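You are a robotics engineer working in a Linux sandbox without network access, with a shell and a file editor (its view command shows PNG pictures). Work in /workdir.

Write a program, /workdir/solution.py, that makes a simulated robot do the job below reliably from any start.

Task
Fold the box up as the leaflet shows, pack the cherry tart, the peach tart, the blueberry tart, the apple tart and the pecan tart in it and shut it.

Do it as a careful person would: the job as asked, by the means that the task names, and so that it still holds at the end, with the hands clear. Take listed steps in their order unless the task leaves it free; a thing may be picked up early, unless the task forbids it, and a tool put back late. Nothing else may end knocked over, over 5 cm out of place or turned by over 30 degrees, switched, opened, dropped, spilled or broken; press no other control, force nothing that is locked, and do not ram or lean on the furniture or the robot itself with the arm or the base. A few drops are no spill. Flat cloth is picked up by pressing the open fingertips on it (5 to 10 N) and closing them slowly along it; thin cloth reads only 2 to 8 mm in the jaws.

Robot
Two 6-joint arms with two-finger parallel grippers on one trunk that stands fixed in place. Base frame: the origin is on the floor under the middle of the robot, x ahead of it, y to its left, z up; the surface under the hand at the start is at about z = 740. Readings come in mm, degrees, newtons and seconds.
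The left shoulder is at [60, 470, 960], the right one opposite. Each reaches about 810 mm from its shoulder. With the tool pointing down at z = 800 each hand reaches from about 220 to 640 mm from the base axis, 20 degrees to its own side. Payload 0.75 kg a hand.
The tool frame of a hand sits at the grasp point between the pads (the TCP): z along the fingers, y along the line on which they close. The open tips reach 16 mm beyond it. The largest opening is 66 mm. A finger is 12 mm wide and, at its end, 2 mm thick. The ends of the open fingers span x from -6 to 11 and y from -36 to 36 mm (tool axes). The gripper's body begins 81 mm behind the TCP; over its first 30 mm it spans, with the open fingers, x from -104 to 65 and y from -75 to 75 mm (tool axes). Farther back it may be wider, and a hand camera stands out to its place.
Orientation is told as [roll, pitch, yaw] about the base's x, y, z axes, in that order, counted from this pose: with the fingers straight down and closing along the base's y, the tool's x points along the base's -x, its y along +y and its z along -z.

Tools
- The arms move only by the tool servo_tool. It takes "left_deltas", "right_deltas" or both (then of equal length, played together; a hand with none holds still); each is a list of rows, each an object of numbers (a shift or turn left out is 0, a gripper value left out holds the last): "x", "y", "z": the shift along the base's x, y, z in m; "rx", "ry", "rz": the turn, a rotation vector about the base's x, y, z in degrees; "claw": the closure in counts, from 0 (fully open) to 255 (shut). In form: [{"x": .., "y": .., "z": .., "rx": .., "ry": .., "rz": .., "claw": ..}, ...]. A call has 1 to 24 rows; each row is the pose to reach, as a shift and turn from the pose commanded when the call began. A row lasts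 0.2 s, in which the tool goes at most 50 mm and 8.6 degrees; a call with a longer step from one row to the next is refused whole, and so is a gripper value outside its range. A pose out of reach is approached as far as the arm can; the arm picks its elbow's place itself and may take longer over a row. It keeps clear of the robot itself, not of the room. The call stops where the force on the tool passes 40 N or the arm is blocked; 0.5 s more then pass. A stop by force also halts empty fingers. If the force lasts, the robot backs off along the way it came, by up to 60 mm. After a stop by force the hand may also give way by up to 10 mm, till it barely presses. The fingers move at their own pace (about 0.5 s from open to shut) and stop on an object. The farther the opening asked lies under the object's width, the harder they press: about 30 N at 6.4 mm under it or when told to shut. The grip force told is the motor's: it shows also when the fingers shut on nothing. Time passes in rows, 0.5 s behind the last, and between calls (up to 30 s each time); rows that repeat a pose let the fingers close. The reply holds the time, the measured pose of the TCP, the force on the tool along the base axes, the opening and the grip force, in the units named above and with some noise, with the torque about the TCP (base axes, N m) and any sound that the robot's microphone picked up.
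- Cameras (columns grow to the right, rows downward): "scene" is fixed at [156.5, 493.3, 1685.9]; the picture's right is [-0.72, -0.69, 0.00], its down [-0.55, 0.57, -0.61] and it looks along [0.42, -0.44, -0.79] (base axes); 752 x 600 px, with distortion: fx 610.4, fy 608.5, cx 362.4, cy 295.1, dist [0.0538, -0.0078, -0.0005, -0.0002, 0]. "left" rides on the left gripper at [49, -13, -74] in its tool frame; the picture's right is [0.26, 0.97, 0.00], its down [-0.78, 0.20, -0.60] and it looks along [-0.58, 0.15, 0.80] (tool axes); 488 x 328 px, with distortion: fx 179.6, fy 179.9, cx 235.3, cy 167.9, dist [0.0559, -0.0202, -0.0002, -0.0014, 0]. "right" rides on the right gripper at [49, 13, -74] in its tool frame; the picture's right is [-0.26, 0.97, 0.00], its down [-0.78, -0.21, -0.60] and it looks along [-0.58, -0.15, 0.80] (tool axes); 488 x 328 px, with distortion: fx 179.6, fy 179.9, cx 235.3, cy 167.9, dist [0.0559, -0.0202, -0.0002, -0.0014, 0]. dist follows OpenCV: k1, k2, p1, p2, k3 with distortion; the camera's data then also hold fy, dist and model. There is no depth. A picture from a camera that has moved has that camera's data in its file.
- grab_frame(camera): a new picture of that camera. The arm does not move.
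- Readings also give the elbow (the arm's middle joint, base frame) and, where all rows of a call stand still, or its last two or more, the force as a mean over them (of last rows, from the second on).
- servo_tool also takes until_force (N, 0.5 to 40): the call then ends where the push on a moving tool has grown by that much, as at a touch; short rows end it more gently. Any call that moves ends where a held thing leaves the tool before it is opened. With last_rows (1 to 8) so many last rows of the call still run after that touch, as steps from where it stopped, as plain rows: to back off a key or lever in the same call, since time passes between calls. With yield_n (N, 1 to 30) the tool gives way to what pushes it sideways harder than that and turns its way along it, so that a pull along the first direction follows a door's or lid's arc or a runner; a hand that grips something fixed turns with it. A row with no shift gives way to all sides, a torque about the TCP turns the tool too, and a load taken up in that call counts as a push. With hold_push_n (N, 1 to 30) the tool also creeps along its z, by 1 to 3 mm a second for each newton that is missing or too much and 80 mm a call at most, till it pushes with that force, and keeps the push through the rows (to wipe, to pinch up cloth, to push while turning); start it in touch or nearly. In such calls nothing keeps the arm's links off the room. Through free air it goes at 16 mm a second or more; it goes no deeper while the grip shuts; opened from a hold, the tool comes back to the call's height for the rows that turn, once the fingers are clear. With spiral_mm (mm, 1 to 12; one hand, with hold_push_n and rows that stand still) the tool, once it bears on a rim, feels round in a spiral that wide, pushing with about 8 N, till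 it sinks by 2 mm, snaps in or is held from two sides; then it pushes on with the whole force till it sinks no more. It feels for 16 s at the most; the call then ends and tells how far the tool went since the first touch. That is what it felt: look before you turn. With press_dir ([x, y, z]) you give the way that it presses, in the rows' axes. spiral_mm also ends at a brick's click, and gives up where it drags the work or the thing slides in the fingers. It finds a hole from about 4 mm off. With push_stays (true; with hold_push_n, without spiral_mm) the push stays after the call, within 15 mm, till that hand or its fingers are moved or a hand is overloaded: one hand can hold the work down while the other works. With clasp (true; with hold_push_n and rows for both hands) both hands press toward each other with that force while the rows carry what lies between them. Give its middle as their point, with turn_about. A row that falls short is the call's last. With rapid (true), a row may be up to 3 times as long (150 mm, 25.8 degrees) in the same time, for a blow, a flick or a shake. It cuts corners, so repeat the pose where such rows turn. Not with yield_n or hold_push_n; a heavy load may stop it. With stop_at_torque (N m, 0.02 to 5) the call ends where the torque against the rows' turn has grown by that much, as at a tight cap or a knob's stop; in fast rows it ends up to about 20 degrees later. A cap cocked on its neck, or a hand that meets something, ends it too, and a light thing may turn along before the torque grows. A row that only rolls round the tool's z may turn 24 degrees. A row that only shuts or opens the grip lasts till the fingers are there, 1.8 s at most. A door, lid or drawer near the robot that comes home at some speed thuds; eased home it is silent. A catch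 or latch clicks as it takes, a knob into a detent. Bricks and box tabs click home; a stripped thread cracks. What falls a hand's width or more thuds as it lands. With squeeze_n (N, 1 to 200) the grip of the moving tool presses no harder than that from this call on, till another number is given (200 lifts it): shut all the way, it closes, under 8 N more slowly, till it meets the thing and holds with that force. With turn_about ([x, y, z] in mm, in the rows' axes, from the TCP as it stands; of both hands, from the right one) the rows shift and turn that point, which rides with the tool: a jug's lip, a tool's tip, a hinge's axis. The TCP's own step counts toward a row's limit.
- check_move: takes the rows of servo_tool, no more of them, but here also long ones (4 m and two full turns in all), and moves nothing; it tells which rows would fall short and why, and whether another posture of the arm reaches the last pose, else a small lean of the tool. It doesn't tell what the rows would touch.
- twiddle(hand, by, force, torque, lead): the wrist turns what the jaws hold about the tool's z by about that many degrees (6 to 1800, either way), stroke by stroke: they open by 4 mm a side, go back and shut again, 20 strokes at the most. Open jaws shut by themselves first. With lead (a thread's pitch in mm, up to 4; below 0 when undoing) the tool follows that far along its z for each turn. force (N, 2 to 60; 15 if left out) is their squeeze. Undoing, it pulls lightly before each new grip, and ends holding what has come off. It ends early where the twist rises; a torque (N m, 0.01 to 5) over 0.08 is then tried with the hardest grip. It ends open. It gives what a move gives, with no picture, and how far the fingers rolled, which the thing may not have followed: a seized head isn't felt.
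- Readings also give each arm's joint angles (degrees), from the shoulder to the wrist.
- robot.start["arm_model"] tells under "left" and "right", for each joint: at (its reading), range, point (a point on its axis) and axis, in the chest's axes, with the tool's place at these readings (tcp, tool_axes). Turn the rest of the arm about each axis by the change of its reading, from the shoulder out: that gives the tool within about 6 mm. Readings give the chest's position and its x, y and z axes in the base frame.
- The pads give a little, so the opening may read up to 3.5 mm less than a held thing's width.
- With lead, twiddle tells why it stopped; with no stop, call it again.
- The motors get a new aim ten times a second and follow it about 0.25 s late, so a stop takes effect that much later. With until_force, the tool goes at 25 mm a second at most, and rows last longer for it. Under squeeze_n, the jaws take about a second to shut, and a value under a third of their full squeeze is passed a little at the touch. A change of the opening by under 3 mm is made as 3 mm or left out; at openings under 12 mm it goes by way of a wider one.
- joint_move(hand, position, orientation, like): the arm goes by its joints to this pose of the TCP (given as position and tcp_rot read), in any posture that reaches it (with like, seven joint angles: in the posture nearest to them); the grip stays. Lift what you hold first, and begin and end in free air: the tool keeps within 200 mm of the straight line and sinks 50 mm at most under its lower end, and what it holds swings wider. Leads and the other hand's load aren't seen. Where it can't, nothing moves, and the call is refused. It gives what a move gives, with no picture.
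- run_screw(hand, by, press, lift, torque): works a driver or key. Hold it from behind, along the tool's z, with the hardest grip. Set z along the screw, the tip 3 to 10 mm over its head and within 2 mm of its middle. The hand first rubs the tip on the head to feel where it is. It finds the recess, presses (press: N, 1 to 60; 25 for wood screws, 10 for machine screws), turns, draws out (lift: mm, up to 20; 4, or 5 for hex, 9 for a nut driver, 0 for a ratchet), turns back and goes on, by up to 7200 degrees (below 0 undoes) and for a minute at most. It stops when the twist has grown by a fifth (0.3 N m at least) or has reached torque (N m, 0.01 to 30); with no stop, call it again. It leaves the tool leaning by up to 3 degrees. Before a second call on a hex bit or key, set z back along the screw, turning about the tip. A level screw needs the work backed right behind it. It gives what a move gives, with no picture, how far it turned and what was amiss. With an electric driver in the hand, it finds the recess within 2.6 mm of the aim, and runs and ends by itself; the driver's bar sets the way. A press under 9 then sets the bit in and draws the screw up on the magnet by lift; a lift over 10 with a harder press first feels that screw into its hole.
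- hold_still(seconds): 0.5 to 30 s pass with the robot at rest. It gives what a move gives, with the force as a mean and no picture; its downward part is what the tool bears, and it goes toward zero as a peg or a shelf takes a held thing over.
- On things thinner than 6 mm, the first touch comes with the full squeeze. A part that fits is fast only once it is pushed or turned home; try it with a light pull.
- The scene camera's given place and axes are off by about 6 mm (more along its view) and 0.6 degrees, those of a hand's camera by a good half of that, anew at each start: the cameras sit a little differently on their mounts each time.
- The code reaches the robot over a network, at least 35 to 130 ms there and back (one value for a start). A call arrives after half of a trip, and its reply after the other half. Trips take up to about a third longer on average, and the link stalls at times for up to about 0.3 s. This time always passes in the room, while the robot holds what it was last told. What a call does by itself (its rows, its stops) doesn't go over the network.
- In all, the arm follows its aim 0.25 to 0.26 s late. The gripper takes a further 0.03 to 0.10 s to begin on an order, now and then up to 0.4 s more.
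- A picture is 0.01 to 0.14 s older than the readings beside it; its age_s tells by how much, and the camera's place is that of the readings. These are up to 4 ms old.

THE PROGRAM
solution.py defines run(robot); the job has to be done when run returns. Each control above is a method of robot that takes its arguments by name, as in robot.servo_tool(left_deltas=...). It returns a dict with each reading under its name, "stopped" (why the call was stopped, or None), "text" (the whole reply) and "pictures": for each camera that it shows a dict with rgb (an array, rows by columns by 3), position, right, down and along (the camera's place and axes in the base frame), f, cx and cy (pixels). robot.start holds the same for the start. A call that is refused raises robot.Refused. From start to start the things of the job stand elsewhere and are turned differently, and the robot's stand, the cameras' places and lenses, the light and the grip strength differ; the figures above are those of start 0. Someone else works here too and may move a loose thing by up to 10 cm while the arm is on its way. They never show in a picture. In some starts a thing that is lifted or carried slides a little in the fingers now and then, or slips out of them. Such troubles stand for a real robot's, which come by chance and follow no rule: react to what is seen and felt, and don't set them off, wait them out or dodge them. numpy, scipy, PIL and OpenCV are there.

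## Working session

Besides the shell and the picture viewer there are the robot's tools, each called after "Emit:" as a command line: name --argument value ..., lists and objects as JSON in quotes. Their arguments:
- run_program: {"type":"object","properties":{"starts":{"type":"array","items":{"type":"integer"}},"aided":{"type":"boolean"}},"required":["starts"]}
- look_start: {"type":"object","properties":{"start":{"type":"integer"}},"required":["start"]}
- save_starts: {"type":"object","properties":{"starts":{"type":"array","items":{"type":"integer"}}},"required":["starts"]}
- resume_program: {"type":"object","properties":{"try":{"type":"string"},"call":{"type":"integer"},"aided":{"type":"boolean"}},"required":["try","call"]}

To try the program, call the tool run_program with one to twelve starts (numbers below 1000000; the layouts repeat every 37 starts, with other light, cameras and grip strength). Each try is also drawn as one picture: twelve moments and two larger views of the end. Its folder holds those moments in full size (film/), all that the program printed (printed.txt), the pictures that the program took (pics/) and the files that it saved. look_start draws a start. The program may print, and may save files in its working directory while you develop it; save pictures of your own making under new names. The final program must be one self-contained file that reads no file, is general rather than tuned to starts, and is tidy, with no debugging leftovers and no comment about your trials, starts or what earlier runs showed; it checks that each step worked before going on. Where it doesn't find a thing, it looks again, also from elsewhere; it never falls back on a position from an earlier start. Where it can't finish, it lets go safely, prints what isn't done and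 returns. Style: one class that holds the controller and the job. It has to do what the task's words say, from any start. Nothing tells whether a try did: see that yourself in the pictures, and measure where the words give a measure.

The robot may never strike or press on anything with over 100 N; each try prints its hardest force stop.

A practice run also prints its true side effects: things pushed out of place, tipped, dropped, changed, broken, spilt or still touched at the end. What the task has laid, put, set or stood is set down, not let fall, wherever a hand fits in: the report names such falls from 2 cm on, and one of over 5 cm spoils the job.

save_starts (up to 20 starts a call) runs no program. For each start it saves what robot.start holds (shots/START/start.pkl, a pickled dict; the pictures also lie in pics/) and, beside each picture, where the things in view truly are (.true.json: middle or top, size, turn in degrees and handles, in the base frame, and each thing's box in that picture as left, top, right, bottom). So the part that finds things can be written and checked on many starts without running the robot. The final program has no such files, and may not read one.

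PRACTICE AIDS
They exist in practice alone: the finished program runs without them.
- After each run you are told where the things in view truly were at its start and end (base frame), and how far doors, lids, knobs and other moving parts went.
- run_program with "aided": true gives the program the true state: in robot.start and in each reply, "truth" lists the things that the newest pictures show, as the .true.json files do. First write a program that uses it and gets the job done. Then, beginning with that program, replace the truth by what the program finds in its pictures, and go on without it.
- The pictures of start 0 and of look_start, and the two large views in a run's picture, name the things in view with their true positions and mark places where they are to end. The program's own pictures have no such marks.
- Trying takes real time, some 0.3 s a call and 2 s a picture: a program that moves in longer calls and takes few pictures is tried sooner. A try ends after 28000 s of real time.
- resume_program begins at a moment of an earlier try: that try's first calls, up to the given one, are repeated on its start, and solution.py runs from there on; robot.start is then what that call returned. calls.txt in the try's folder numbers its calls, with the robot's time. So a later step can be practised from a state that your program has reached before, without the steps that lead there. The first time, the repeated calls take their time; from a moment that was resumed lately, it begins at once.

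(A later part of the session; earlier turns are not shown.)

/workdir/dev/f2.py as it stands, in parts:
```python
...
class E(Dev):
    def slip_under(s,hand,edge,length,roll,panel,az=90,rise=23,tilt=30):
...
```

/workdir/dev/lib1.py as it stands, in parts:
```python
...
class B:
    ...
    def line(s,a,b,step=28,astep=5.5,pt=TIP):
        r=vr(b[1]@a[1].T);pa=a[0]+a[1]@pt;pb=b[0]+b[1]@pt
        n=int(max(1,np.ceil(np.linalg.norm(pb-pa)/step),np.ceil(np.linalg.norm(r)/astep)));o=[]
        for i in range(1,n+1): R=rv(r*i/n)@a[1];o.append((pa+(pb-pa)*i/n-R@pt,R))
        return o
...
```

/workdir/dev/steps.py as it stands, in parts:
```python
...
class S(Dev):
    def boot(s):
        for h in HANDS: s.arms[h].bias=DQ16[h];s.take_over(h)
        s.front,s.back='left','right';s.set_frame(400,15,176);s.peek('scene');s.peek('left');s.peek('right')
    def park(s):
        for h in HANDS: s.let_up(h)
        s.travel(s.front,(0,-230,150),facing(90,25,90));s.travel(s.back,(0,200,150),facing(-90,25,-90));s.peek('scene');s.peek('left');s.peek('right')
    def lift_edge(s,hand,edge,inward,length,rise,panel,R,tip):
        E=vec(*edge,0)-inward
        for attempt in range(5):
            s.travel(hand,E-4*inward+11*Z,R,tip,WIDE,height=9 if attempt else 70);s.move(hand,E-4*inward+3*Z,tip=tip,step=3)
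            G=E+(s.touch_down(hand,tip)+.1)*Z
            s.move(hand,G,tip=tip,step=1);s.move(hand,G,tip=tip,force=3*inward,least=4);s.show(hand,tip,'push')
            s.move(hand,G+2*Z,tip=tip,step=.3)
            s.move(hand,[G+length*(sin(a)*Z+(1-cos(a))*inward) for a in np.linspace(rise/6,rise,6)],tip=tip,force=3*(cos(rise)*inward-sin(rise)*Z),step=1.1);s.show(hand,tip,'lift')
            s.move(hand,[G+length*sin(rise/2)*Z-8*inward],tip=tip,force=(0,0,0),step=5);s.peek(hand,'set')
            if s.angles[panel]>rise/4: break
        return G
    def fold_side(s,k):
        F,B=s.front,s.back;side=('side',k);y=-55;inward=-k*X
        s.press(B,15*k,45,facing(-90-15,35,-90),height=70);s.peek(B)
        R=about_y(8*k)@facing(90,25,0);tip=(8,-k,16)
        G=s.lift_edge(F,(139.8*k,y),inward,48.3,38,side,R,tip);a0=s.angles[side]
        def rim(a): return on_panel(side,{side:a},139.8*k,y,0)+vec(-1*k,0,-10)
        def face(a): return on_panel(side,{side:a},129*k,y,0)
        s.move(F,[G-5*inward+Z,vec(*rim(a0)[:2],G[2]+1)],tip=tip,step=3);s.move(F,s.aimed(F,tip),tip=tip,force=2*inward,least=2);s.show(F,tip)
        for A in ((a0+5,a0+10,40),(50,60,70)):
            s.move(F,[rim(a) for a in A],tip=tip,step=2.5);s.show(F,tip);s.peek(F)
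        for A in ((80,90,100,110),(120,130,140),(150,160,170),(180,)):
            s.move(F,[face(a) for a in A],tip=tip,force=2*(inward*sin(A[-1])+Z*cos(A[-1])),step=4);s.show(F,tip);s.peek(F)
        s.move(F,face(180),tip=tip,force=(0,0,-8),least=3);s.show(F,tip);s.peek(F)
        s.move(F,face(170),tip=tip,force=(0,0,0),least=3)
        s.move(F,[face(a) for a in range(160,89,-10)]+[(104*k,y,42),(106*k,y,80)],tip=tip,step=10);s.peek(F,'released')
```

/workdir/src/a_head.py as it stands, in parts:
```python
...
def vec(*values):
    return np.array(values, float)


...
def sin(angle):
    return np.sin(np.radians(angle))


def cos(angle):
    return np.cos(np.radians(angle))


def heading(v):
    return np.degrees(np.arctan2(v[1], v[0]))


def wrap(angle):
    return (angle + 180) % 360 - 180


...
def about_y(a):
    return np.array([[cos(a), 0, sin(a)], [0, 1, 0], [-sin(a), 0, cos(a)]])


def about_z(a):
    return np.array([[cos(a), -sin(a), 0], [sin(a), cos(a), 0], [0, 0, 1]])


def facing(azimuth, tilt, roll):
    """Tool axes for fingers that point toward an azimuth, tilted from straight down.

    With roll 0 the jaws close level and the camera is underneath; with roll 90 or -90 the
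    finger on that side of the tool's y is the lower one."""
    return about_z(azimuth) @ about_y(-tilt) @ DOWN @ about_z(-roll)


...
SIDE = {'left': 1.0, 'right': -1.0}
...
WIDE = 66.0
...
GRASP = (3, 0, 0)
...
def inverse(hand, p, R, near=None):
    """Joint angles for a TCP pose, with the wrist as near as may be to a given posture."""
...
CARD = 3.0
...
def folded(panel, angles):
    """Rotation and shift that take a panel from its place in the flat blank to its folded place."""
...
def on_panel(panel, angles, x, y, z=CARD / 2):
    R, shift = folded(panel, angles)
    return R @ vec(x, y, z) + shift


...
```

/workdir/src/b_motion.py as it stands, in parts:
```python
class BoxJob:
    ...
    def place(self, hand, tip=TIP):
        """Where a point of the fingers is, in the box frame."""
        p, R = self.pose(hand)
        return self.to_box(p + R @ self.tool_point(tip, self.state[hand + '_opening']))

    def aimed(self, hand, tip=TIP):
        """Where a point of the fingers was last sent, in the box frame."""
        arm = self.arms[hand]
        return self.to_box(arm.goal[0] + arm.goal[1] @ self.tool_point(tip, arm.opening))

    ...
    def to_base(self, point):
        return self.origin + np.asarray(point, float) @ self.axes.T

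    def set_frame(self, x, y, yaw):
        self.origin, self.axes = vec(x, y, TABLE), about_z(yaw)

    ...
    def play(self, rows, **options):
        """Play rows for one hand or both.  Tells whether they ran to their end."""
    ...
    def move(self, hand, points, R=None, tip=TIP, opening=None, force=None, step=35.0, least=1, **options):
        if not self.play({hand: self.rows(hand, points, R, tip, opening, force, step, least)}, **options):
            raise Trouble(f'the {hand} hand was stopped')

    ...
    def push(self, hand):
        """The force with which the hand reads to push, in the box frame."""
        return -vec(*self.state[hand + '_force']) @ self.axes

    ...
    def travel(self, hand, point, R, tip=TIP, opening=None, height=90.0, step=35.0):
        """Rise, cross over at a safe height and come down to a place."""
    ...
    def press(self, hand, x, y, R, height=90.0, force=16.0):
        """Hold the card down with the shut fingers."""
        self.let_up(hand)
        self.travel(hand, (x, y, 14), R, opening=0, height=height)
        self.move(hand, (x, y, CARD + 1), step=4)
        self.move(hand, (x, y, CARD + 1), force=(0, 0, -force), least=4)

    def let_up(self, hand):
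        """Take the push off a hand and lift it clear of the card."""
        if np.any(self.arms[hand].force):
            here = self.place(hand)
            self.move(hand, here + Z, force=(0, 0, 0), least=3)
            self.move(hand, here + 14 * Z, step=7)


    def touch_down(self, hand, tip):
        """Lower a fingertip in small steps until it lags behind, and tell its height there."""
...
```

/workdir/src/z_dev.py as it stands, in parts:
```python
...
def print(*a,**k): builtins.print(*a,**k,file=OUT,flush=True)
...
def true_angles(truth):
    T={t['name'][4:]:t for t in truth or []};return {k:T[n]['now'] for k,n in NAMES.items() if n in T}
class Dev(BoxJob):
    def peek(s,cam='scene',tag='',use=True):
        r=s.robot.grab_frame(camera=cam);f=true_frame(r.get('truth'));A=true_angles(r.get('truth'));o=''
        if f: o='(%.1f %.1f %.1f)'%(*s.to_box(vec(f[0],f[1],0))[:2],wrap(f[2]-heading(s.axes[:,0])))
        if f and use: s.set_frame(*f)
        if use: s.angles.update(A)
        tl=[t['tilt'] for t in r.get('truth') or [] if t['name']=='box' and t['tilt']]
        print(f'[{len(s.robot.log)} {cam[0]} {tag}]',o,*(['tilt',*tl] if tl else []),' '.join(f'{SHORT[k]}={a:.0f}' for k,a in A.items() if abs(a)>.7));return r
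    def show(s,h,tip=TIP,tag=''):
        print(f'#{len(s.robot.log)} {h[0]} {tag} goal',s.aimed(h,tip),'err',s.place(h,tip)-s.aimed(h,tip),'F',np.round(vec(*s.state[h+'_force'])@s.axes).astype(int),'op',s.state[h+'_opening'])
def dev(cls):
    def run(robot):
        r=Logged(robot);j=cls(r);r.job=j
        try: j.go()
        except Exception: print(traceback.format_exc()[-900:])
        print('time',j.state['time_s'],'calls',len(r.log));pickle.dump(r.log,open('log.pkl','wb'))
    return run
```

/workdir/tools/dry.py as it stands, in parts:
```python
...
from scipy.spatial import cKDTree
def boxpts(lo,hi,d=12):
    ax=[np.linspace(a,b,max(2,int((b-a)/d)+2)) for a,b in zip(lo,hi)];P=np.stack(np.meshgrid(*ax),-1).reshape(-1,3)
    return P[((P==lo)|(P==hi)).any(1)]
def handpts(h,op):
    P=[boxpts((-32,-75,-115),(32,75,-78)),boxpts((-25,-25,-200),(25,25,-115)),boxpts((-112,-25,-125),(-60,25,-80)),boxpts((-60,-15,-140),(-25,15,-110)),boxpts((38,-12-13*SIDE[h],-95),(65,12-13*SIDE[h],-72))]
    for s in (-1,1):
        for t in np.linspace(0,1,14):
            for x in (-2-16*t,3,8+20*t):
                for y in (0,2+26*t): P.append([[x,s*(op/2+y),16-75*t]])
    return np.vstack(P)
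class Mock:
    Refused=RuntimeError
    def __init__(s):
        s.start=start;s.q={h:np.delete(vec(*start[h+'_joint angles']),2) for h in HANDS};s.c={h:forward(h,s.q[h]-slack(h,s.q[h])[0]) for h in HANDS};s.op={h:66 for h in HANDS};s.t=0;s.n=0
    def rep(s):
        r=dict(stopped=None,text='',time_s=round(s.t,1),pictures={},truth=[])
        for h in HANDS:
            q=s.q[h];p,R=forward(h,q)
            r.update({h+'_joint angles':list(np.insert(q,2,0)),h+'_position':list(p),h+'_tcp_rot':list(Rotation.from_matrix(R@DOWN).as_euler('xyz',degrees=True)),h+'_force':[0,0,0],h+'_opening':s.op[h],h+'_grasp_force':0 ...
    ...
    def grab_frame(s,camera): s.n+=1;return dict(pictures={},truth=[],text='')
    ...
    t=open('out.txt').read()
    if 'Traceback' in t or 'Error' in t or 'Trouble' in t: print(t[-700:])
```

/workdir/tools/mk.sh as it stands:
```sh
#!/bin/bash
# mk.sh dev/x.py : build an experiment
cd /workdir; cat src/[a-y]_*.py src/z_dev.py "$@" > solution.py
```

```bash
cd /workdir && cat > src/f_steps.py <<'E'

    # ---- Folding ----

    def reaching(self, hand, point, roll=0.0):
        """Tool axes, in the box frame, with which a hand gets to a place at ease."""
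        out = self.to_base(point) - vec(60, 470 * SIDE[hand], 0)
        tilt = np.degrees(np.arcsin(np.clip((np.hypot(*out[:2]) - 440) / 216, 0.1, 0.62)))
        return self.axes.T @ facing(heading(out), tilt, roll)

    def slide_to(self, x, y, yaw, holds):
        """Slide the box over the table under one or both hands."""
        for hand, spot in holds.items():
            self.press(hand, *spot, self.reaching(hand, vec(*spot, 0)), force=7.0)
        start = vec(*self.origin[:2], heading(self.axes[:, 0]))
        change = vec(x - start[0], y - start[1], wrap(yaw - start[2]))
        count = int(max(np.hypot(*change[:2]) / 6, abs(change[2]) / 2, 4))
        turns = {hand: self.arms[hand].goal[1] for hand in holds}
        rows = {hand: [] for hand in holds}
        for t in np.arange(1, count + 3) / count:
            before = {hand: self.to_base((*spot, 0)) for hand, spot in holds.items()}
            self.set_frame(*(start + change * min(t, 1)))
            for hand, spot in holds.items():
                row = self.rows(hand, (*spot, CARD + 1), self.axes.T @ turns[hand])[-1]
                shift = self.to_base((*spot, 0)) - before[hand]
                row.force = 2.8 * shift / (np.linalg.norm(shift) + 0.5) - 7 * Z
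                rows[hand].append(row)
        self.play(rows)
        for hand in holds:
            self.let_up(hand)
E
cat > dev/f3.py <<'E'
class E(S):
    def go(s):
        s.boot()
        s.slide_to(390,30,182,{'left':(0,-120),'right':(0,150)});s.peek('right');s.peek('left')
        for k in (-1,1): s.fold_side(k)
        s.park()
run=dev(E)
E
sed -i 's/side=(.side.,k);y=-55/side=("side",k);y=-65/; s/15\*k,45,/15*k,40,/' dev/steps.py; tools/mk.sh dev/steps.py dev/f3.py && python3 tools/dry.py 16
```

```text
153 {'zr': 4} let_up : self.move(hand, here + Z, force=(0, 0, 0), least=3)
calls 294 time 354
```

Emit:
run_program --starts '[16]' --aided true

```text
start 16: the program ran to its end; ended at 178 s after 133 calls; force stops 0; side effects: tart box is still touched; picture: runs/025_start16/film.png
truly, at the start (base frame, mm): box middle [349.0, 18.0, 741.0], turned 176.0 degrees; cherry tart middle [596.0, -591.0, 760.0], turned 21.0 degrees; box inside top [349.0, 17.0, 743.0], turned 176.0 degrees; peach tart middle [568.0, -506.0, 760.0], turned 61.0 degrees; blueberry tart middle [531.0, -424.0, 760.0], turned 101.0 degrees; apple tart middle [508.0, 412.0, 760.0], turned 141.0 degrees; pecan tart middle [471.0, 499.0, 760.0], turned -179.0 degrees; box front wall middle [357.0, 139.0, 741.0], turned to -0.0 degrees (shut 90.0, open 0.0); box wall top middle [359.0, 166.0, 741.0], turned to -0.0 degrees (shut 90.0, open 0.0); box inner wall middle [361.0, 193.0, 741.0], turned to 0.0 degrees (shut 90.0, open 0.0); box right front ear middle [242.0, 149.0, 741.0], turned to -0.0 degrees (shut 90.0, open 0.0); box right side middle [233.0, 26.0, 741.0], turned to 0.0 degrees (shut 90.0, open 0.0); box left front ear middle [472.0,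 133.0, 741.0], turned to -0.0 degrees (shut 90.0, open 0.0); box left side middle [464.0, 10.0, 741.0], turned to 0.0 degrees (shut 90.0, open 0.0); box back wall middle [340.0, -102.0, 741.0], turned to -0.0 degrees (shut 90.0, open 0.0); box lid flap middle [325.0, -328.0, 741.0], turned to 0.0 degrees (shut 90.0, open 0.0)
truly, at the end (base frame, mm): box middle [378.0, 28.0, 741.0], turned -177.0 degrees; cherry tart middle [596.0, -591.0, 760.0], turned 21.0 degrees; box inside top [378.0, 27.0, 743.0], turned -177.0 degrees; peach tart middle [568.0, -506.0, 760.0], turned 61.0 degrees; blueberry tart middle [531.0, -424.0, 760.0], turned 101.0 degrees; apple tart middle [508.0, 412.0, 760.0], turned 141.0 degrees; pecan tart middle [471.0, 499.0, 760.0], turned -179.0 degrees; box right front ear middle [255.0, 144.0, 742.0], turned to 0.0 degrees (shut 90.0, open 0.0); box back wall middle [385.0, -92.0, 741.0], turned to 0.0 degrees (shut 90.0, open 0.0); box right side middle [262.0, 22.0, 742.0], turned to 0.0 degrees (shut 90.0, open 0.0); box right back ear middle [270.0, -98.0, 742.0], turned to 0.1 degrees (shut 90.0, open 0.0); box front wall middle [371.0, 149.0, 742.0], turned to 0.0 degrees (shut 90.0, open 0.0); box left side middle [493.0, 35.0, 742.0], turned to 0.0 degrees (shut 90.0, open 0.0); box left back ear middle [500.0, -85.0, 742.0], turned to 0.0 degrees (shut 90.0, open 0.0); box wall top middle [369.0, 176.0, 742.0], turned to 0.1 degrees (shut 90.0, open 0.0); box inner wall middle [367.0, 203.0, 742.0], turned to -0.0 degrees (shut 90.0, open 0.0)
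truly, parts that move: box front wall turns from 90 (shut) to 0 (open) degrees: -0 at the start, -0 to -0 on the way, 0 at the end; box wall top turns from 90 (shut) to 0 (open) degrees: -0 at the start, -0 to 0.1 on the way, 0.1 at the end; box inner wall turns from 90 (shut) to 0 (open) degrees: 0 at the start, 0 to 0 on the way, -0 at the end; box right front ear turns from 90 (shut) to 0 (open) degrees: -0 at the start, -0 to -0 on the way, 0 at the end; box right side turns from 90 (shut) to 0 (open) degrees: 0 at the start, 0 to 0 on the way, 0 at the end; box left front ear turns from 90 (shut) to 0 (open) degrees: -0 at the start, -0 to -0 on the way, 0 at the end; box left side turns from 90 (shut) to 0 (open) degrees: 0 at the start, 0 to 3.5 on the way, 0 at the end; box back wall turns from 90 (shut) to 0 (open) degrees: -0 at the start, -0 to -0 on the way, 0 at the end
```

```bash
cd /workdir && cat $(ls -d runs/*|tail -1)/out.txt
```

```text
[1 s ] (51.5 0.2 0.0) 
[2 l ] (0.0 0.0 0.0) 
[3 r ] (0.0 0.0 0.0) 
[19 r ] (3.3 0.2 -2.3) 
[20 l ] (0.0 0.0 0.0) 
[26 r ] (0.1 -0.1 0.1) 
#38 l push goal [-140.8  -65.     1.4] err [2.7 2.6 0.4] F [-10  -1  -4] op 66.0
#41 l lift goal [-130.6  -65.    31.1] err [14.1  7.2 -5.6] F [-9  5 -3] op 65.5
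[43 l set] (2.2 0.2 1.1) 
#53 l push goal [-140.8  -65.     1.6] err [2.6 1.3 0.4] F [-15   3  -5] op 66.0
#56 l lift goal [-130.6  -65.    31.4] err [14.1  7.  -4.9] F [-9  6 -3] op 65.5
[58 l set] (2.4 -0.4 0.9) 
#68 l push goal [-140.8  -65.     1.6] err [2.1 2.4 1.6] F [-15   2  -5] op 66.0
#71 l lift goal [-130.6  -65.    31.3] err [14.2  6.9 -4.7] F [-8  6 -3] op 65.5
[73 l set] (0.6 -0.2 0.2) 
#85 l push goal [-140.8  -65.     1.3] err [2.8 1.9 1.2] F [-12   0  -4] op 66.0
#88 l lift goal [-130.6  -65.    31. ] err [14.8  7.3 -4.2] F [-8  6 -2] op 65.5
[90 l set] (1.4 -0.2 0.9) 
#99 l push goal [-140.8  -65.     1.6] err [2.3 1.5 0.6] F [-12   0  -4] op 66.0
#102 l lift goal [-130.6  -65.    31.4] err [15.2  7.1 -4.2] F [-8  5 -3] op 65.5
[104 l set] (1.4 -0.1 0.4) 
#106 l  goal [-138.8  -65.     2.6] err [8.3 7.5 1.6] F [-9  5 -3] op 65.7
#107 l  goal [-128.5  -65.    21.4] err [10.9  7.1 -1. ] F [-7  6 -4] op 65.5
[108 l ] (0.0 0.0 0.0) 
#109 l  goal [-108.4  -65.    36.4] err [10.5  6.4 -1.4] F [-7  5 -3] op 65.5
[110 l ] (-0.2 0.0 0.2) 
#111 l  goal [-80.1 -65.   37.3] err [11.   5.7 -1.5] F [-6  6 -4] op 65.5
[112 l ] (0.0 0.0 0.0) 
#113 l  goal [-63.7 -65.   26.8] err [ 8.4  3.6 -2. ] F [-7  5 -3] op 65.5
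[114 l ] (0.0 0.0 0.0) 
#115 l  goal [-54.8 -65.    9.5] err [ 4.5  0.7 -2.6] F [-2  2  2] op 65.5
[116 l ] (0.0 0.0 0.0) 
#117 l  goal [-54. -65.   3.] err [2.9 0.4 0.4] F [1 0 7] op 65.1
[118 l ] (0.0 0.0 0.0) 
#119 l  goal [-54. -65.   3.] err [ 3.   0.4 -0. ] F [-2  0 14] op 65.1
[120 l ] (0.0 0.0 0.0) 
[123 l released] (-0.2 0.0 0.0) 
[131 r ] (1.5 1.9 -0.2) 
   !133 left hand out of reach, approached as far as the arm can: row 2 (row 2: the arm would meet the robot's body; short by 16.0 mm and 0.0 degrees)
Traceback (most recent call last):
  File "solution.py", line 467, in run
    try: j.go()
         ~~~~^^
  File "solution.py", line 510, in go
    for k in (-1,1): s.fold_side(k)
                     ~~~~~~~~~~~^^^
  File "solution.py", line 495, in fold_side
    G=s.lift_edge(F,(139.8*k,y),inward,48.3,38,side,R,tip);a0=s.angles[side]
  File "solution.py", line 483, in lift_edge
    s.travel(hand,E-4*inward+11*Z,R,tip,WIDE,height=9 if attempt else 70);s.move(hand,E-4*inward+3*Z,tip=tip,step=3)
    ~~~~~~~~^^^^^^^^^^^^^^^^^^^^^^^^^^^^^^^^^^^^^^^^^^^^^^^^^^^^^^^^^^^^^
  File "solution.py", line 363, in travel
    self.move(hand, point, tip=tip, step=step)
    ~~~~~~~~~^^^^^^^^^^^^^^^^^^^^^^^^^^^^^^^^^
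  File "solution.py", line 315, in move
    raise Trouble(f'the {hand} hand was stopped')
<run_path>.Trouble: the left hand was stopped

time 178.1 calls 133
```

```bash
cd /workdir
cat > dev/f4.py <<'E'
class E(S):
    def trial(s,k,beta,tilt,Fn,Fd,again):
        hand='left';inward=-k*X;R=about_y(beta*k)@facing(90,tilt,0);tip=(8,-k,16);E=vec(140.3*k,-65,0);length=48.3
        s.travel(hand,E-4*inward+11*Z,R,tip,WIDE,height=9 if s.aimed(hand)[2]<60 else 90)
        s.move(hand,E-4*inward+3*Z,tip=tip,step=3)
        G=E+s.touch_down(hand,tip)*Z
        s.move(hand,G,tip=tip,force=-Fd*Z,step=.7);G0=s.place(hand,tip);s.move(hand,G,tip=tip,force=Fn*inward-Fd*Z,least=4);G1=s.place(hand,tip)
        if again: s.move(hand,G-again*Z,tip=tip,step=.5)
        G2=s.place(hand,tip)
        s.move(hand,G+2*Z,tip=tip,force=Fn*inward,step=.3);G3=s.place(hand,tip)
        s.move(hand,[G+length*(sin(a)*Z+(1-cos(a))*inward) for a in (5,10)],tip=tip,step=1.1);G4=s.place(hand,tip)
        r=s.robot.grab_frame(camera=hand);a=true_angles(r['truth']).get(('side',k),-9)
        print(k,beta,tilt,Fn,Fd,again,'z %.1f'%G[2],*[g-G for g in (G0,G1,G2,G3,G4)],'card %.1f'%(length*sin(a)))
        s.move(hand,G-12*inward+12*Z,tip=tip,force=(0,0,0),step=5);s.peek(hand)
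    def go(s):
        s.boot()
        s.slide_to(400,30,185,{'left':(0,-120),'right':(0,150)});s.peek('right');s.peek('left')
        for k in (-1,1):
            s.press('right',60*k,35,facing(-105,35,-90),height=70);s.peek('right')
            for a in ((8,25,2,1.5,0),(8,25,2,1.5,2),(8,15,2,1.5,1),(14 if k<0 else 8,25,1.2,1.5,1),(8,25,3,3,0)): s.trial(k,*a)
            s.move('left',(113*k,-100,100))
        s.park()
run=dev(E)
E
tools/mk.sh dev/steps.py dev/f4.py; python3 tools/dry.py 16
```

```text
85 {'gap': 22} trial : s.move(hand,G,tip=tip,force=-Fd*Z,step=.7);G0=s.place(hand,tip);s.move(hand,G,tip=tip,forc
88 {'gap': 24} trial : s.move(hand,[G+length*(sin(a)*Z+(1-cos(a))*inward) for a in (5,10)],tip=tip,step=1.1);G4=s
136 {'zr': -3} let_up : self.move(hand, here + Z, force=(0, 0, 0), least=3)
188 {'gap': 23} trial : s.travel(hand,E-4*inward+11*Z,R,tip,WIDE,height=9 if s.aimed(hand)[2]<60 else 90)
189 {'gap': 20} trial : s.move(hand,E-4*inward+3*Z,tip=tip,step=3)
192 {'gap': 19} touch_down : self.move(hand, start - depth * Z, tip=tip)
195 {'gap': 18} touch_down : self.move(hand, start - depth * Z, tip=tip)
198 {'gap': 17} touch_down : self.move(hand, start - depth * Z, tip=tip)
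202 {'gap': 14} trial : s.move(hand,G,tip=tip,force=-Fd*Z,step=.7);G0=s.place(hand,tip);s.move(hand,G,tip=tip,forc
204 {'gap': 16} trial : if again: s.move(hand,G-again*Z,tip=tip,step=.5)
206 {'gap': 18} trial : s.move(hand,[G+length*(sin(a)*Z+(1-cos(a))*inward) for a in (5,10)],tip=tip,step=1.1);G4=s
208 {'gap': 20} trial : s.move(hand,G-12*inward+12*Z,tip=tip,force=(0,0,0),step=5);s.peek(hand)
calls 263 time 273
```

Emit:
run_program --starts '[16]' --aided true

```text
start 16: the program ran to its end; ended at 242 s after 212 calls; force stops 0; side effects: none; picture: runs/026_start16/film.png
truly, at the start (base frame, mm): box middle [349.0, 18.0, 741.0], turned 176.0 degrees; cherry tart middle [596.0, -591.0, 760.0], turned 21.0 degrees; box inside top [349.0, 17.0, 743.0], turned 176.0 degrees; peach tart middle [568.0, -506.0, 760.0], turned 61.0 degrees; blueberry tart middle [531.0, -424.0, 760.0], turned 101.0 degrees; apple tart middle [508.0, 412.0, 760.0], turned 141.0 degrees; pecan tart middle [471.0, 499.0, 760.0], turned -179.0 degrees; box front wall middle [357.0, 139.0, 741.0], turned to -0.0 degrees (shut 90.0, open 0.0); box wall top middle [359.0, 166.0, 741.0], turned to -0.0 degrees (shut 90.0, open 0.0); box inner wall middle [361.0, 193.0, 741.0], turned to 0.0 degrees (shut 90.0, open 0.0); box right front ear middle [242.0, 149.0, 741.0], turned to -0.0 degrees (shut 90.0, open 0.0); box right side middle [233.0, 26.0, 741.0], turned to 0.0 degrees (shut 90.0, open 0.0); box left front ear middle [472.0, 133.0, 741.0], turned to -0.0 degrees (shut 90.0, open 0.0); box left side middle [464.0, 10.0, 741.0], turned to 0.0 degrees (shut 90.0, open 0.0); box back wall middle [340.0, -102.0, 741.0], turned to -0.0 degrees (shut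 90.0, open 0.0); box lid flap middle [325.0, -328.0, 741.0], turned to 0.0 degrees (shut 90.0, open 0.0)
truly, at the end (base frame, mm): box middle [396.0, 18.0, 742.0], turned 179.0 degrees; cherry tart middle [596.0, -591.0, 760.0], turned 21.0 degrees; box inside top [396.0, 17.0, 743.0], turned 179.0 degrees; peach tart middle [568.0, -506.0, 760.0], turned 61.0 degrees; blueberry tart middle [531.0, -424.0, 760.0], turned 101.0 degrees; apple tart middle [508.0, 412.0, 760.0], turned 141.0 degrees; pecan tart middle [471.0, 499.0, 760.0], turned -179.0 degrees; box lid middle [393.0, -218.0, 741.0], turned to 0.0 degrees (shut 90.0, open 0.0); box inner wall middle [398.0, 194.0, 742.0], turned to -0.0 degrees (shut 90.0, open 0.0); box back wall middle [395.0, -102.0, 741.0], turned to -0.0 degrees (shut 90.0, open 0.0); box wall top middle [398.0, 167.0, 742.0], turned to 0.1 degrees (shut 90.0, open 0.0); box left lid wing middle [499.0, -222.0, 742.0], turned to 0.0 degrees (shut 90.0, open 0.0); box right lid wing middle [288.0, -220.0, 742.0], turned to 0.0 degrees (shut 90.0, open 0.0); box front wall middle [397.0, 139.0, 742.0], turned to 0.0 degrees (shut 90.0, open 0.0); box lid flap middle [392.0, -329.0, 742.0], turned to 0.0 degrees (shut 90.0, open 0.0); box right back ear middle [279.0, -100.0, 742.0], turned to 0.0 degrees (shut 90.0, open 0.0)
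truly, parts that move: box front wall turns from 90 (shut) to 0 (open) degrees: -0 at the start, -0 to -0 on the way, 0 at the end; box wall top turns from 90 (shut) to 0 (open) degrees: -0 at the start, -0 to 0.1 on the way, 0.1 at the end; box inner wall turns from 90 (shut) to 0 (open) degrees: 0 at the start, 0 to 0 on the way, -0 at the end; box right front ear turns from 90 (shut) to 0 (open) degrees: -0 at the start, -0 to -0 on the way, 0 at the end; box right side turns from 90 (shut) to 0 (open) degrees: 0 at the start, 0 to 5.4 on the way, 0.8 at the end; box left front ear turns from 90 (shut) to 0 (open) degrees: -0 at the start, -0 to -0 on the way, 0 at the end; box left side turns from 90 (shut) to 0 (open) degrees: 0 at the start, 0 to 7.6 on the way, 0.2 at the end; box back wall turns from 90 (shut) to 0 (open) degrees: -0 at the start, -0 to -0 on the way, -0 at the end
```

```bash
cd /workdir && cat $(ls -d runs/*|tail -1)/out.txt
```

```text
[1 s ] (51.5 0.2 0.0) 
[2 l ] (0.0 0.0 0.0) 
[3 r ] (0.0 0.0 0.0) 
[19 r ] (5.7 0.2 -2.9) 
[20 l ] (0.0 0.0 0.0) 
[26 r ] (-0.1 0.1 -0.1) 
-1 8 25 2 1.5 0 z 1.3 [ 0.3 -0.2  0. ] [1.9 0.1 0.3] [1.9 0.1 0.3] [2.6 0.2 1.4] [ 3.4 -0.1  5.4] card 5.2
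[43 l ] (1.4 0.6 0.3) 
-1 8 25 2 1.5 2 z 1.8 [ 1.3  0.8 -0.4] [ 2.   0.9 -0.3] [ 1.9  0.8 -0.6] [3.2 0.3 1.6] [ 3.9 -0.1  5.8] card 6.4
[58 l ] (1.4 0.1 0.4) 
-1 8 15 2 1.5 1 z 2.2 [ 1.4  0.2 -1.1] [2.  0.2 0. ] [ 2.1 -0.1  0.1] [ 3.6 -0.7  1.4] [ 4.2 -0.6  5.1] card 5.6
[74 l ] (1.4 0.7 0.8) 
-1 14 25 1.2 1.5 1 z 2.9 [ 1.1 -0.6 -1.2] [ 2.  -0.8 -1. ] [1.3 0.1 0.3] [2.5 0.2 1.6] [8.  4.1 7.8] card 0.5
[88 l ] (0.4 -0.0 0.5) 
-1 8 25 3 3 0 z 1.3 [1.  0.4 0.1] [ 2.6 -0.1  0.1] [ 2.6 -0.1  0.1] [ 4.  -1.2  1.1] [ 4.8 -1.4  4.7] card 5.3
[104 l ] (1.9 0.9 0.8) 
[113 r ] (1.0 0.3 0.0) 
1 8 25 2 1.5 0 z -0.1 [2.  0.5 0.1] [-1.7  0.4  0.2] [-1.7  0.4  0.2] [-3.7 -0.   1.2] [-4.6  0.1  5.2] card 4.5
[132 l ] (-1.8 2.0 -1.2) 
1 8 25 2 1.5 2 z -0.1 [-0.5  1.3  0.2] [-3.2 -0.5  0.1] [-4.  -1.  -0.1] [-3.9 -1.4  1. ] [-10.5  -3.2   9.3] card 0.9
[151 l ] (-1.5 1.7 -0.9) S+=1
1 8 15 2 1.5 1 z -0.3 [0.2 1.9 0.1] [-1.3  2.2  0.2] [-1.4  2.2  0.2] [-2.4  0.4  1.1] [-9.3 -0.7  9.7] card 0.8
[169 l ] (-1.7 1.3 -1.1) S+=1
1 8 25 1.2 1.5 1 z 0.1 [ 2.5 -0.4  0.2] [-0.7 -0.5  0. ] [-1.2 -0.4 -0. ] [-1.5  0.4  0.6] [-4.9 -0.7  8.1] card 0.7
[186 l ] (-0.4 0.4 -0.3) S+=1
1 8 25 3 3 0 z 0.2 [2.  1.6 0.1] [-3.7 -2.5 -0. ] [-3.7 -2.5 -0. ] [-5.8 -4.   0.3] [-6.8 -4.8  4.5] card 3.7
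[203 l ] (-2.9 3.1 -1.8) S+=1
[210 s ] (-0.2 -0.1 0.0) 
[211 l ] (0.0 0.0 0.0) 
[212 r ] (0.0 0.0 0.0) 
time 241.7 calls 212
```

```bash
cd /workdir
python3 - <<'E'
s=open('dev/steps.py').read()
s=s.replace("s.move(hand,G,tip=tip,step=1);s.move(hand,G,tip=tip,force=3*inward,least=4);s.show(hand,tip,'push')","s.move(hand,G,tip=tip,force=-2*Z,step=.8);s.move(hand,G,tip=tip,force=3*inward-2*Z,least=4);s.show(hand,tip,'push')")
s=s.replace("s.move(hand,G+2*Z,tip=tip,step=.3)","s.move(hand,G+2*Z+inward,tip=tip,force=3*inward,step=.35)")
s=s.replace("[G+length*(sin(a)*Z+(1-cos(a))*inward) for a in","[G+length*(sin(a)*Z+(1-cos(a))*inward)+min(1+a/4,5)*inward for a in")
s=s.replace("[G+length*sin(rise/2)*Z-8*inward]","[G+length*sin(rise/2)*Z-6*inward]")
s=s.replace("E=vec(*edge,0)-inward\n","E=vec(*edge,0)\n").replace("        return G\n","        return G\n")
s=s.replace("[G-5*inward+Z,","[G-4*inward+Z,")
open('dev/steps.py','w').write(s)
E
sed -i 's/slide_to(390,30,182/slide_to(405,30,186/' dev/f3.py; tools/mk.sh dev/steps.py dev/f3.py; python3 tools/dry.py 16
```

```text
153 {'zr': 2} let_up : self.move(hand, here + Z, force=(0, 0, 0), least=3)
calls 294 time 361
```

Emit:
run_program --starts '[16]' --aided true

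```text
start 16: the program ran to its end; ended at 181 s after 132 calls; force stops 0; side effects: tart box is still touched; picture: runs/027_start16/film.png
truly, at the start (base frame, mm): box middle [349.0, 18.0, 741.0], turned 176.0 degrees; cherry tart middle [596.0, -591.0, 760.0], turned 21.0 degrees; box inside top [349.0, 17.0, 743.0], turned 176.0 degrees; peach tart middle [568.0, -506.0, 760.0], turned 61.0 degrees; blueberry tart middle [531.0, -424.0, 760.0], turned 101.0 degrees; apple tart middle [508.0, 412.0, 760.0], turned 141.0 degrees; pecan tart middle [471.0, 499.0, 760.0], turned -179.0 degrees; box front wall middle [357.0, 139.0, 741.0], turned to -0.0 degrees (shut 90.0, open 0.0); box wall top middle [359.0, 166.0, 741.0], turned to -0.0 degrees (shut 90.0, open 0.0); box inner wall middle [361.0, 193.0, 741.0], turned to 0.0 degrees (shut 90.0, open 0.0); box right front ear middle [242.0, 149.0, 741.0], turned to -0.0 degrees (shut 90.0, open 0.0); box right side middle [233.0, 26.0, 741.0], turned to 0.0 degrees (shut 90.0, open 0.0); box left front ear middle [472.0, 133.0, 741.0], turned to -0.0 degrees (shut 90.0, open 0.0); box left side middle [464.0, 10.0, 741.0], turned to 0.0 degrees (shut 90.0, open 0.0); box back wall middle [340.0, -102.0, 741.0], turned to -0.0 degrees (shut 90.0, open 0.0); box lid flap middle [325.0, -328.0, 741.0], turned to 0.0 degrees (shut 90.0, open 0.0)
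truly, at the end (base frame, mm): box middle [387.0, 28.0, 741.0], turned -173.0 degrees; cherry tart middle [596.0, -591.0, 760.0], turned 21.0 degrees; box inside top [387.0, 27.0, 743.0], turned -173.0 degrees; peach tart middle [568.0, -506.0, 760.0], turned 61.0 degrees; blueberry tart middle [531.0, -424.0, 760.0], turned 101.0 degrees; apple tart middle [508.0, 412.0, 760.0], turned 141.0 degrees; pecan tart middle [471.0, 499.0, 760.0], turned -179.0 degrees; box right front ear middle [257.0, 136.0, 742.0], turned to 0.0 degrees (shut 90.0, open 0.0); box right side middle [272.0, 15.0, 742.0], turned to 0.0 degrees (shut 90.0, open 0.0); box back wall middle [401.0, -91.0, 741.0], turned to 0.0 degrees (shut 90.0, open 0.0); box right back ear middle [286.0, -105.0, 742.0], turned to 0.0 degrees (shut 90.0, open 0.0); box front wall middle [372.0, 148.0, 742.0], turned to 0.0 degrees (shut 90.0, open 0.0); box left side middle [502.0, 42.0, 742.0], turned to 0.0 degrees (shut 90.0, open 0.0); box wall top middle [369.0, 176.0, 742.0], turned to 0.1 degrees (shut 90.0, open 0.0); box left back ear middle [516.0, -77.0, 742.0], turned to 0.0 degrees (shut 90.0, open 0.0); box inner wall middle [366.0, 202.0, 742.0], turned to -0.0 degrees (shut 90.0, open 0.0)
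truly, parts that move: box front wall turns from 90 (shut) to 0 (open) degrees: -0 at the start, -0 to -0 on the way, 0 at the end; box wall top turns from 90 (shut) to 0 (open) degrees: -0 at the start, -0 to 0.1 on the way, 0.1 at the end; box inner wall turns from 90 (shut) to 0 (open) degrees: 0 at the start, 0 to 0 on the way, -0 at the end; box right front ear turns from 90 (shut) to 0 (open) degrees: -0 at the start, -0 to -0 on the way, 0 at the end; box right side turns from 90 (shut) to 0 (open) degrees: 0 at the start, 0 to 0 on the way, 0 at the end; box left front ear turns from 90 (shut) to 0 (open) degrees: -0 at the start, -0 to -0 on the way, 0 at the end; box left side turns from 90 (shut) to 0 (open) degrees: 0 at the start, 0 to 3 on the way, 0 at the end; box back wall turns from 90 (shut) to 0 (open) degrees: -0 at the start, -0 to -0 on the way, 0 at the end
```

```bash
cd /workdir && cat $(ls -d runs/*|tail -1)/out.txt
```

```text
[1 s ] (51.5 0.2 0.0) 
[2 l ] (0.0 0.0 0.0) 
[3 r ] (0.0 0.0 0.0) 
[19 r ] (7.3 -0.4 -3.9) 
[20 l ] (0.0 0.0 0.0) 
[26 r ] (-0.1 -0.1 -0.3) 
#38 l push goal [-139.8  -65.     1.6] err [ 3.1 -0.1  0.3] F [-7 -4 -3] op 66.0
#41 l lift goal [-124.6  -65.    31.4] err [13.6  8.2 -4.9] F [-8  5 -3] op 65.5
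[43 l set] (2.4 0.5 0.8) 
#54 l push goal [-139.8  -65.     1.5] err [ 2.   0.4 -0.2] F [-12   0  -4] op 66.0
#57 l lift goal [-124.6  -65.    31.2] err [13.9  7.2 -4.5] F [-8  4 -4] op 65.5
[59 l set] (2.8 -0.1 1.2) 
#69 l push goal [-139.8  -65.     1.5] err [ 1.4 -0.3  0.2] F [-14   2  -4] op 66.0
#72 l lift goal [-124.6  -65.    31.2] err [14.9  6.6 -4.7] F [-8  6 -3] op 65.5
[74 l set] (1.6 -0.3 0.9) 
#84 l push goal [-139.8  -65.     1.3] err [ 1.8 -0.1  0.2] F [-14   2  -4] op 66.0
#87 l lift goal [-124.6  -65.    31. ] err [14.9  7.  -4.2] F [-7  6 -3] op 65.5
[89 l set] (2.0 0.2 1.1) 
#98 l push goal [-139.8  -65.     1.5] err [1.5 0.5 1.1] F [-17   4  -6] op 66.0
#101 l lift goal [-124.6  -65.    31.3] err [14.1  7.4 -4.8] F [-7  6 -3] op 65.5
[103 l set] (1.8 -0.4 0.9) 
#105 l  goal [-138.8  -65.     2.5] err [11.   7.6  1.7] F [-4  3 -4] op 65.5
#106 l  goal [-128.5  -65.    21.4] err [10.9  6.4 -1.3] F [-6  6 -4] op 65.5
[107 l ] (0.0 0.0 0.0) 
#108 l  goal [-108.4  -65.    36.4] err [11.1  6.9 -1. ] F [-5  3 -3] op 65.5
[109 l ] (0.0 0.0 0.0) 
#110 l  goal [-80.1 -65.   37.3] err [10.7  4.9 -2.3] F [-6  6 -4] op 65.5
[111 l ] (-0.0 -0.2 0.0) 
#112 l  goal [-63.7 -65.   26.8] err [ 8.6  3.7 -1. ] F [-4  4 -1] op 65.5
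[113 l ] (0.0 0.0 0.0) 
#114 l  goal [-54.8 -65.    9.5] err [ 4.5  0.3 -2.3] F [-2  1  2] op 65.5
[115 l ] (0.0 0.0 0.0) 
#116 l  goal [-54. -65.   3.] err [ 3.7 -0.2  0.5] F [ 2 -3  7] op 65.1
[117 l ] (0.0 0.0 0.0) 
#118 l  goal [-54. -65.   3.] err [3.4 0.  0.1] F [ 0 -2 16] op 64.6
[119 l ] (0.0 0.2 -0.0) 
[122 l released] (-0.2 -0.2 0.0) 
[130 r ] (0.7 0.9 -0.0) 
   !132 left hand out of reach, approached as far as the arm can: row 2 (row 2: the arm would meet the robot's body; short by 7.0 mm and 0.0 degrees)
Traceback (most recent call last):
  File "solution.py", line 467, in run
    try: j.go()
         ~~~~^^
  File "solution.py", line 510, in go
    for k in (-1,1): s.fold_side(k)
                     ~~~~~~~~~~~^^^
  File "solution.py", line 495, in fold_side
    G=s.lift_edge(F,(139.8*k,y),inward,48.3,38,side,R,tip);a0=s.angles[side]
  File "solution.py", line 483, in lift_edge
    s.travel(hand,E-4*inward+11*Z,R,tip,WIDE,height=9 if attempt else 70);s.move(hand,E-4*inward+3*Z,tip=tip,step=3)
    ~~~~~~~~^^^^^^^^^^^^^^^^^^^^^^^^^^^^^^^^^^^^^^^^^^^^^^^^^^^^^^^^^^^^^
  File "solution.py", line 363, in travel
    self.move(hand, point, tip=tip, step=step)
    ~~~~~~~~~^^^^^^^^^^^^^^^^^^^^^^^^^^^^^^^^^
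  File "solution.py", line 315, in move
    raise Trouble(f'the {hand} hand was stopped')
<run_path>.Trouble: the left hand was stopped

time 180.7 calls 132
```

```bash
cd /workdir
python3 - <<'E'
s=open('dev/steps.py').read()
a=s.index('    def lift_edge')
s=s[:a]+'''    def slip_under(s,hand,edge,length,az,rise,panel,tilt=28):
        inward=about_z(az)@X;R=facing(az,tilt,90*SIDE[hand]);tip=(3,SIDE[hand],16)
        E=vec(*edge,0)-inward
        for attempt in range(5):
            s.travel(hand,E-4*inward+11*Z,R,tip,WIDE,height=9 if attempt else 80);s.move(hand,E-4*inward+3.5*Z,tip=tip,step=3)
            G=E+s.touch_down(hand,tip)*Z
            s.move(hand,G,tip=tip,step=1);s.move(hand,G,tip=tip,force=3*inward,least=4);s.show(hand,tip,'push')
            s.move(hand,G+2*Z,tip=tip,step=.3)
            s.move(hand,[G+length*(sin(a)*Z+(1-cos(a))*inward) for a in np.linspace(rise/6,rise,6)],tip=tip,force=3*(cos(rise)*inward-sin(rise)*Z),step=1.1);s.show(hand,tip,'lift')
            s.move(hand,G+length*sin(rise*.6)*Z-10*inward,tip=tip,force=(0,0,0),step=5);s.peek(hand,'set')
            if s.angles[panel]*length>200: break
        s.move(hand,[G-6*inward+5*Z,G-4*inward+Z,G+12*inward+Z],tip=tip,step=3);s.show(hand,tip,'under')
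        return tip
    def fold_side(s,k):
        F,B=s.front,s.back;side=('side',k);ear=('front ear',k)
        s.press(B,15*k,45,facing(-90-15,35,-90),height=70);s.peek(B)
        tip=s.slip_under(F,(113*k,-152.2),58.7,90,27,ear)
        R=facing(90,30,90*SIDE[F])@about_y(-22 if k*SIDE[F]>0 else 0)
        def grip(a): return on_panel(ear,{side:a,ear:60},118*k,-135),folded(side,{side:a})[0]@R
        s.move(F,[on_panel(ear,{ear:a},118*k,-130,0) for a in (15,30,45)],tip=tip,step=6)
        s.move(F,*grip(0),GRASP,opening=0,step=5);s.show(F,GRASP,'pinch')
        P,Q=zip(*[grip(a) for a in range(5,61,5)]);s.move(F,P,np.array(Q),GRASP,step=5);s.show(F,GRASP,'rolled');s.peek(F)
        s.move(F,P[-1],tip=GRASP,opening=40,least=3);s.move(F,P[-1]-45*Q[-1][:,2]+20*Z,tip=GRASP,step=12);s.peek(F,'released')
        s.overfold_side(k)
    def overfold_side(s,k):
        F,B=s.front,s.back;side=("side",k);y=-65;inward=-k*X
        R=about_y(4*k)@facing(90,25,0);tip=(8,-k,16);a0=s.angles[side]
        def rim(a): return on_panel(side,{side:a},139.8*k,y,0)+vec(-1*k,0,-13)
        def face(a): return on_panel(side,{side:a},127*k,y,0)
        s.travel(F,rim(a0)-7*inward,R,tip,WIDE,height=70);s.move(F,rim(a0),tip=tip,force=1.5*inward,step=2);s.show(F,tip)
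        for A in ((a0+5,a0+10,45),(55,65,75)):
            s.move(F,[rim(a) for a in A],tip=tip,step=2.5);s.show(F,tip);s.peek(F)
        for A in ((90,100,110),(120,130,140),(150,160,170),(180,)):
            s.move(F,[face(a) for a in A],tip=tip,force=2.5*(inward*sin(A[-1])+Z*cos(A[-1])),step=4);s.show(F,tip);s.peek(F)
        s.move(F,face(180),tip=tip,force=(0,0,-8),least=3);s.show(F,tip);s.peek(F)
        s.move(F,face(170),tip=tip,force=(0,0,0),least=3)
        s.move(F,[face(a) for a in range(160,89,-10)]+[(104*k,y,42),(106*k,y,80)],tip=tip,step=10);s.peek(F,'released')
'''
open('dev/steps.py','w').write(s)
E
tools/mk.sh dev/steps.py dev/f3.py; python3 tools/dry.py 16
```

```text
calls 136 time 166
                                             ~~~~~~^^^^^^^^^^^^^^^^^^^^^^^^^^^^^^
  File "solution.py", line 314, in move
    if not self.play({hand: self.rows(hand, points, R, tip, opening, force, step, least)}, **options):
           ~~~~~~~~~^^^^^^^^^^^^^^^^^^^^^^^^^^^^^^^^^^^^^^^^^^^^^^^^^^^^^^^^^^^^^^^^^^^^^^^^^^^^^^^^^
  File "solution.py", line 281, in play
    asked = {hand: self.command(hand, own[min(i, len(own) - 1)]) for hand, own in rows.items()}
                   ~~~~~~~~~~~~^^^^^^^^^^^^^^^^^^^^^^^^^^^^^^^^^
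  File "solution.py", line 244, in command
    raise Trouble(f'the {hand} hand cannot reach its place')
Trouble: the left hand cannot reach its place

time 165.6 calls 136
```

```bash
cd /workdir && sed -i "s/s.peek(F,'released')\$/s.angles[side]=28;s.peek(F,'released')/; s/s.peek(hand,'set')/s.angles[panel]=rise*.4;s.peek(hand,'set')/" dev/steps.py && python3 - <<'E'
s=open('tools/mk.sh').read()
s=s.replace('> solution.py','''| sed "s/hand cannot reach its place')/hand cannot reach its place', asked.round())/" > solution.py''')
open('tools/mk.sh','w').write(s)
s=open('src/z_dev.py').read()
s=s.replace("except Exception: print(traceback.format_exc()[-900:])","except Exception as e: print('EXC',repr(e),*[f'\\n  {f.name}: {f.line[:130]}' for f in traceback.extract_tb(e.__traceback__) if f.name not in('run','move','play','command','<dictcomp>','send','swing','go')][-3:])")
open('src/z_dev.py','w').write(s)
s=open('tools/dry.py').read()
s=s.replace("if 'Traceback' in t or 'Error' in t or 'Trouble' in t: print(t[-700:])","if 'EXC' in t: print(t[t.index('EXC'):])")
open('tools/dry.py','w').write(s)
E
tools/mk.sh dev/steps.py dev/f3.py; python3 tools/dry.py 16
```

```text
calls 52 time 65
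EXC Trouble('the left hand cannot reach its place', array([  36.,   33.,  112.,  176.,   13., -150.])) 
  fold_side: P,Q=zip(*[grip(a) for a in range(5,61,5)]);s.move(F,P,np.array(Q),GRASP,step=5);s.show(F,GRASP,'rolled');s.peek(F)
time 64.8 calls 52
```

```bash
cd /workdir && cat > /tmp/t.py <<'E'
exec(open('/workdir/src/a_head.py').read())
src=open('/workdir/tools/dry.py').read();exec(src[src.index('def boxpts'):src.index('class Mock')])
np.set_printoptions(precision=0,suppress=True,linewidth=200)
for k,e,lean in ((-1,50,0),(-1,55,0),(-1,60,0),(-1,50,12),(-1,60,12),(1,50,-25),(1,60,-25),(1,55,-30)):
  o=f'{k} e{e} lean{lean}'
  for cx,cy in ((405,20),(405,150)):
    side=('side',k);ear=('front ear',k);R0=facing(90,90-e,90)@about_y(lean);A=about_z(184);q=None;o+=' ||';wm=99;bm=99
    for a in range(0,61,5):
        R=A@folded(side,{side:a})[0]@R0;p=vec(cx,cy,740)+A@on_panel(ear,{side:a,ear:e},118*k,-135)-R@vec(3,0,0)
        q=inverse('left',p,R,q);w=handpts('left',3);W=w@R.T+p;wm=min(wm,abs(q[4]));bm=min(bm,np.maximum(W[:,0]-165,W[:,2]-875).min())
        if a in(0,50,60): o+=' a%d J2 %.0f J4 %.0f J6 %.0f z%.0f'%(a,q[1],q[3],q[5],W[w[:,2]<-50,2].min()-740)
    o+=' w%.0f b%.0f'%(wm,bm)
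  print(o)
E
python3 /tmp/t.py
```

```text
-1 e50 lean0 || a0 J2 47 J4 56 J6 -12 z45 a50 J2 39 J4 167 J6 -145 z27 a60 J2 42 J4 176 J6 -158 z15 w21 b99 || a0 J2 42 J4 55 J6 -28 z45 a50 J2 35 J4 144 J6 -141 z27 a60 J2 39 J4 153 J6 -155 z15 w33 b99
-1 e55 lean0 || a0 J2 47 J4 46 J6 -3 z56 a50 J2 38 J4 179 J6 -154 z34 a60 J2 41 J4 187 J6 -164 z18 w14 b99 || a0 J2 41 J4 49 J6 -20 z56 a50 J2 33 J4 154 J6 -145 z34 a60 J2 38 J4 163 J6 -159 z18 w26 b99
-1 e60 lean0 || a0 J2 47 J4 37 J6 6 z67 a50 J2 37 J4 193 J6 -165 z38 a60 J2 40 J4 198 J6 -171 z20 w7 b99 || a0 J2 40 J4 41 J6 -12 z67 a50 J2 32 J4 164 J6 -152 z38 a60 J2 36 J4 173 J6 -163 z20 w19 b99
-1 e50 lean12 || a0 J2 54 J4 49 J6 -5 z38 a50 J2 36 J4 138 J6 -120 z42 a60 J2 37 J4 163 J6 -148 z33 w20 b99 || a0 J2 48 J4 46 J6 -19 z38 a50 J2 32 J4 120 J6 -119 z42 a60 J2 33 J4 140 J6 -143 z33 w31 b99
-1 e60 lean12 || a0 J2 54 J4 36 J6 8 z60 a50 J2 35 J4 173 J6 -147 z57 a60 J2 36 J4 194 J6 -170 z39 w6 b99 || a0 J2 47 J4 36 J6 -7 z60 a50 J2 28 J4 139 J6 -129 z57 a60 J2 30 J4 163 J6 -155 z39 w18 b99
1 e50 lean-25 || a0 J2 26 J4 -166 J6 -122 z30 a50 J2 31 J4 -294 J6 11 z38 a60 J2 36 J4 -298 J6 18 z18 w17 b7 || a0 J2 23 J4 167 J6 -117 z30 a50 J2 25 J4 60 J6 -5 z38 a60 J2 31 J4 54 J6 4 z18 w29 b7
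1 e60 lean-25 || a0 J2 23 J4 -137 J6 -151 z51 a50 J2 33 J4 -131 J6 -156 z50 a60 J2 38 J4 -131 J6 -153 z28 w4 b16 || a0 J2 16 J4 -178 J6 -127 z51 a50 J2 25 J4 -314 J6 7 z50 a60 J2 32 J4 -317 J6 12 z28 w15 b16
1 e55 lean-30 || a0 J2 26 J4 -144 J6 -140 z36 a50 J2 29 J4 -305 J6 21 z56 a60 J2 35 J4 -307 J6 25 z35 w7 b4 || a0 J2 21 J4 -175 J6 -126 z36 a50 J2 23 J4 -306 J6 2 z56 a60 J2 28 J4 -312 J6 10 z35 w20 b4
```

```bash
cd /workdir && python3 - <<'E'
s=open('dev/steps.py').read()
s=s.replace("R=facing(90,30,90*SIDE[F])@about_y(-22 if k*SIDE[F]>0 else 0)","e=56 if k*SIDE[F]>0 else 50;R=facing(90,90-e,90*SIDE[F])@about_y(-10*k*SIDE[F])")
s=s.replace("{side:a,ear:60}","{side:a,ear:e}").replace("range(5,61,5)","range(5,51,5)").replace("(15,30,45)]","(15,30,40)]").replace("s.angles[side]=28","s.angles[side]=22")
open('dev/steps.py','w').write(s)
E
tools/mk.sh dev/steps.py dev/f3.py; python3 tools/dry.py 16
```

```text
78 {'zr': 3} let_up : self.move(hand, here + Z, force=(0, 0, 0), least=3)
calls 144 time 181
```

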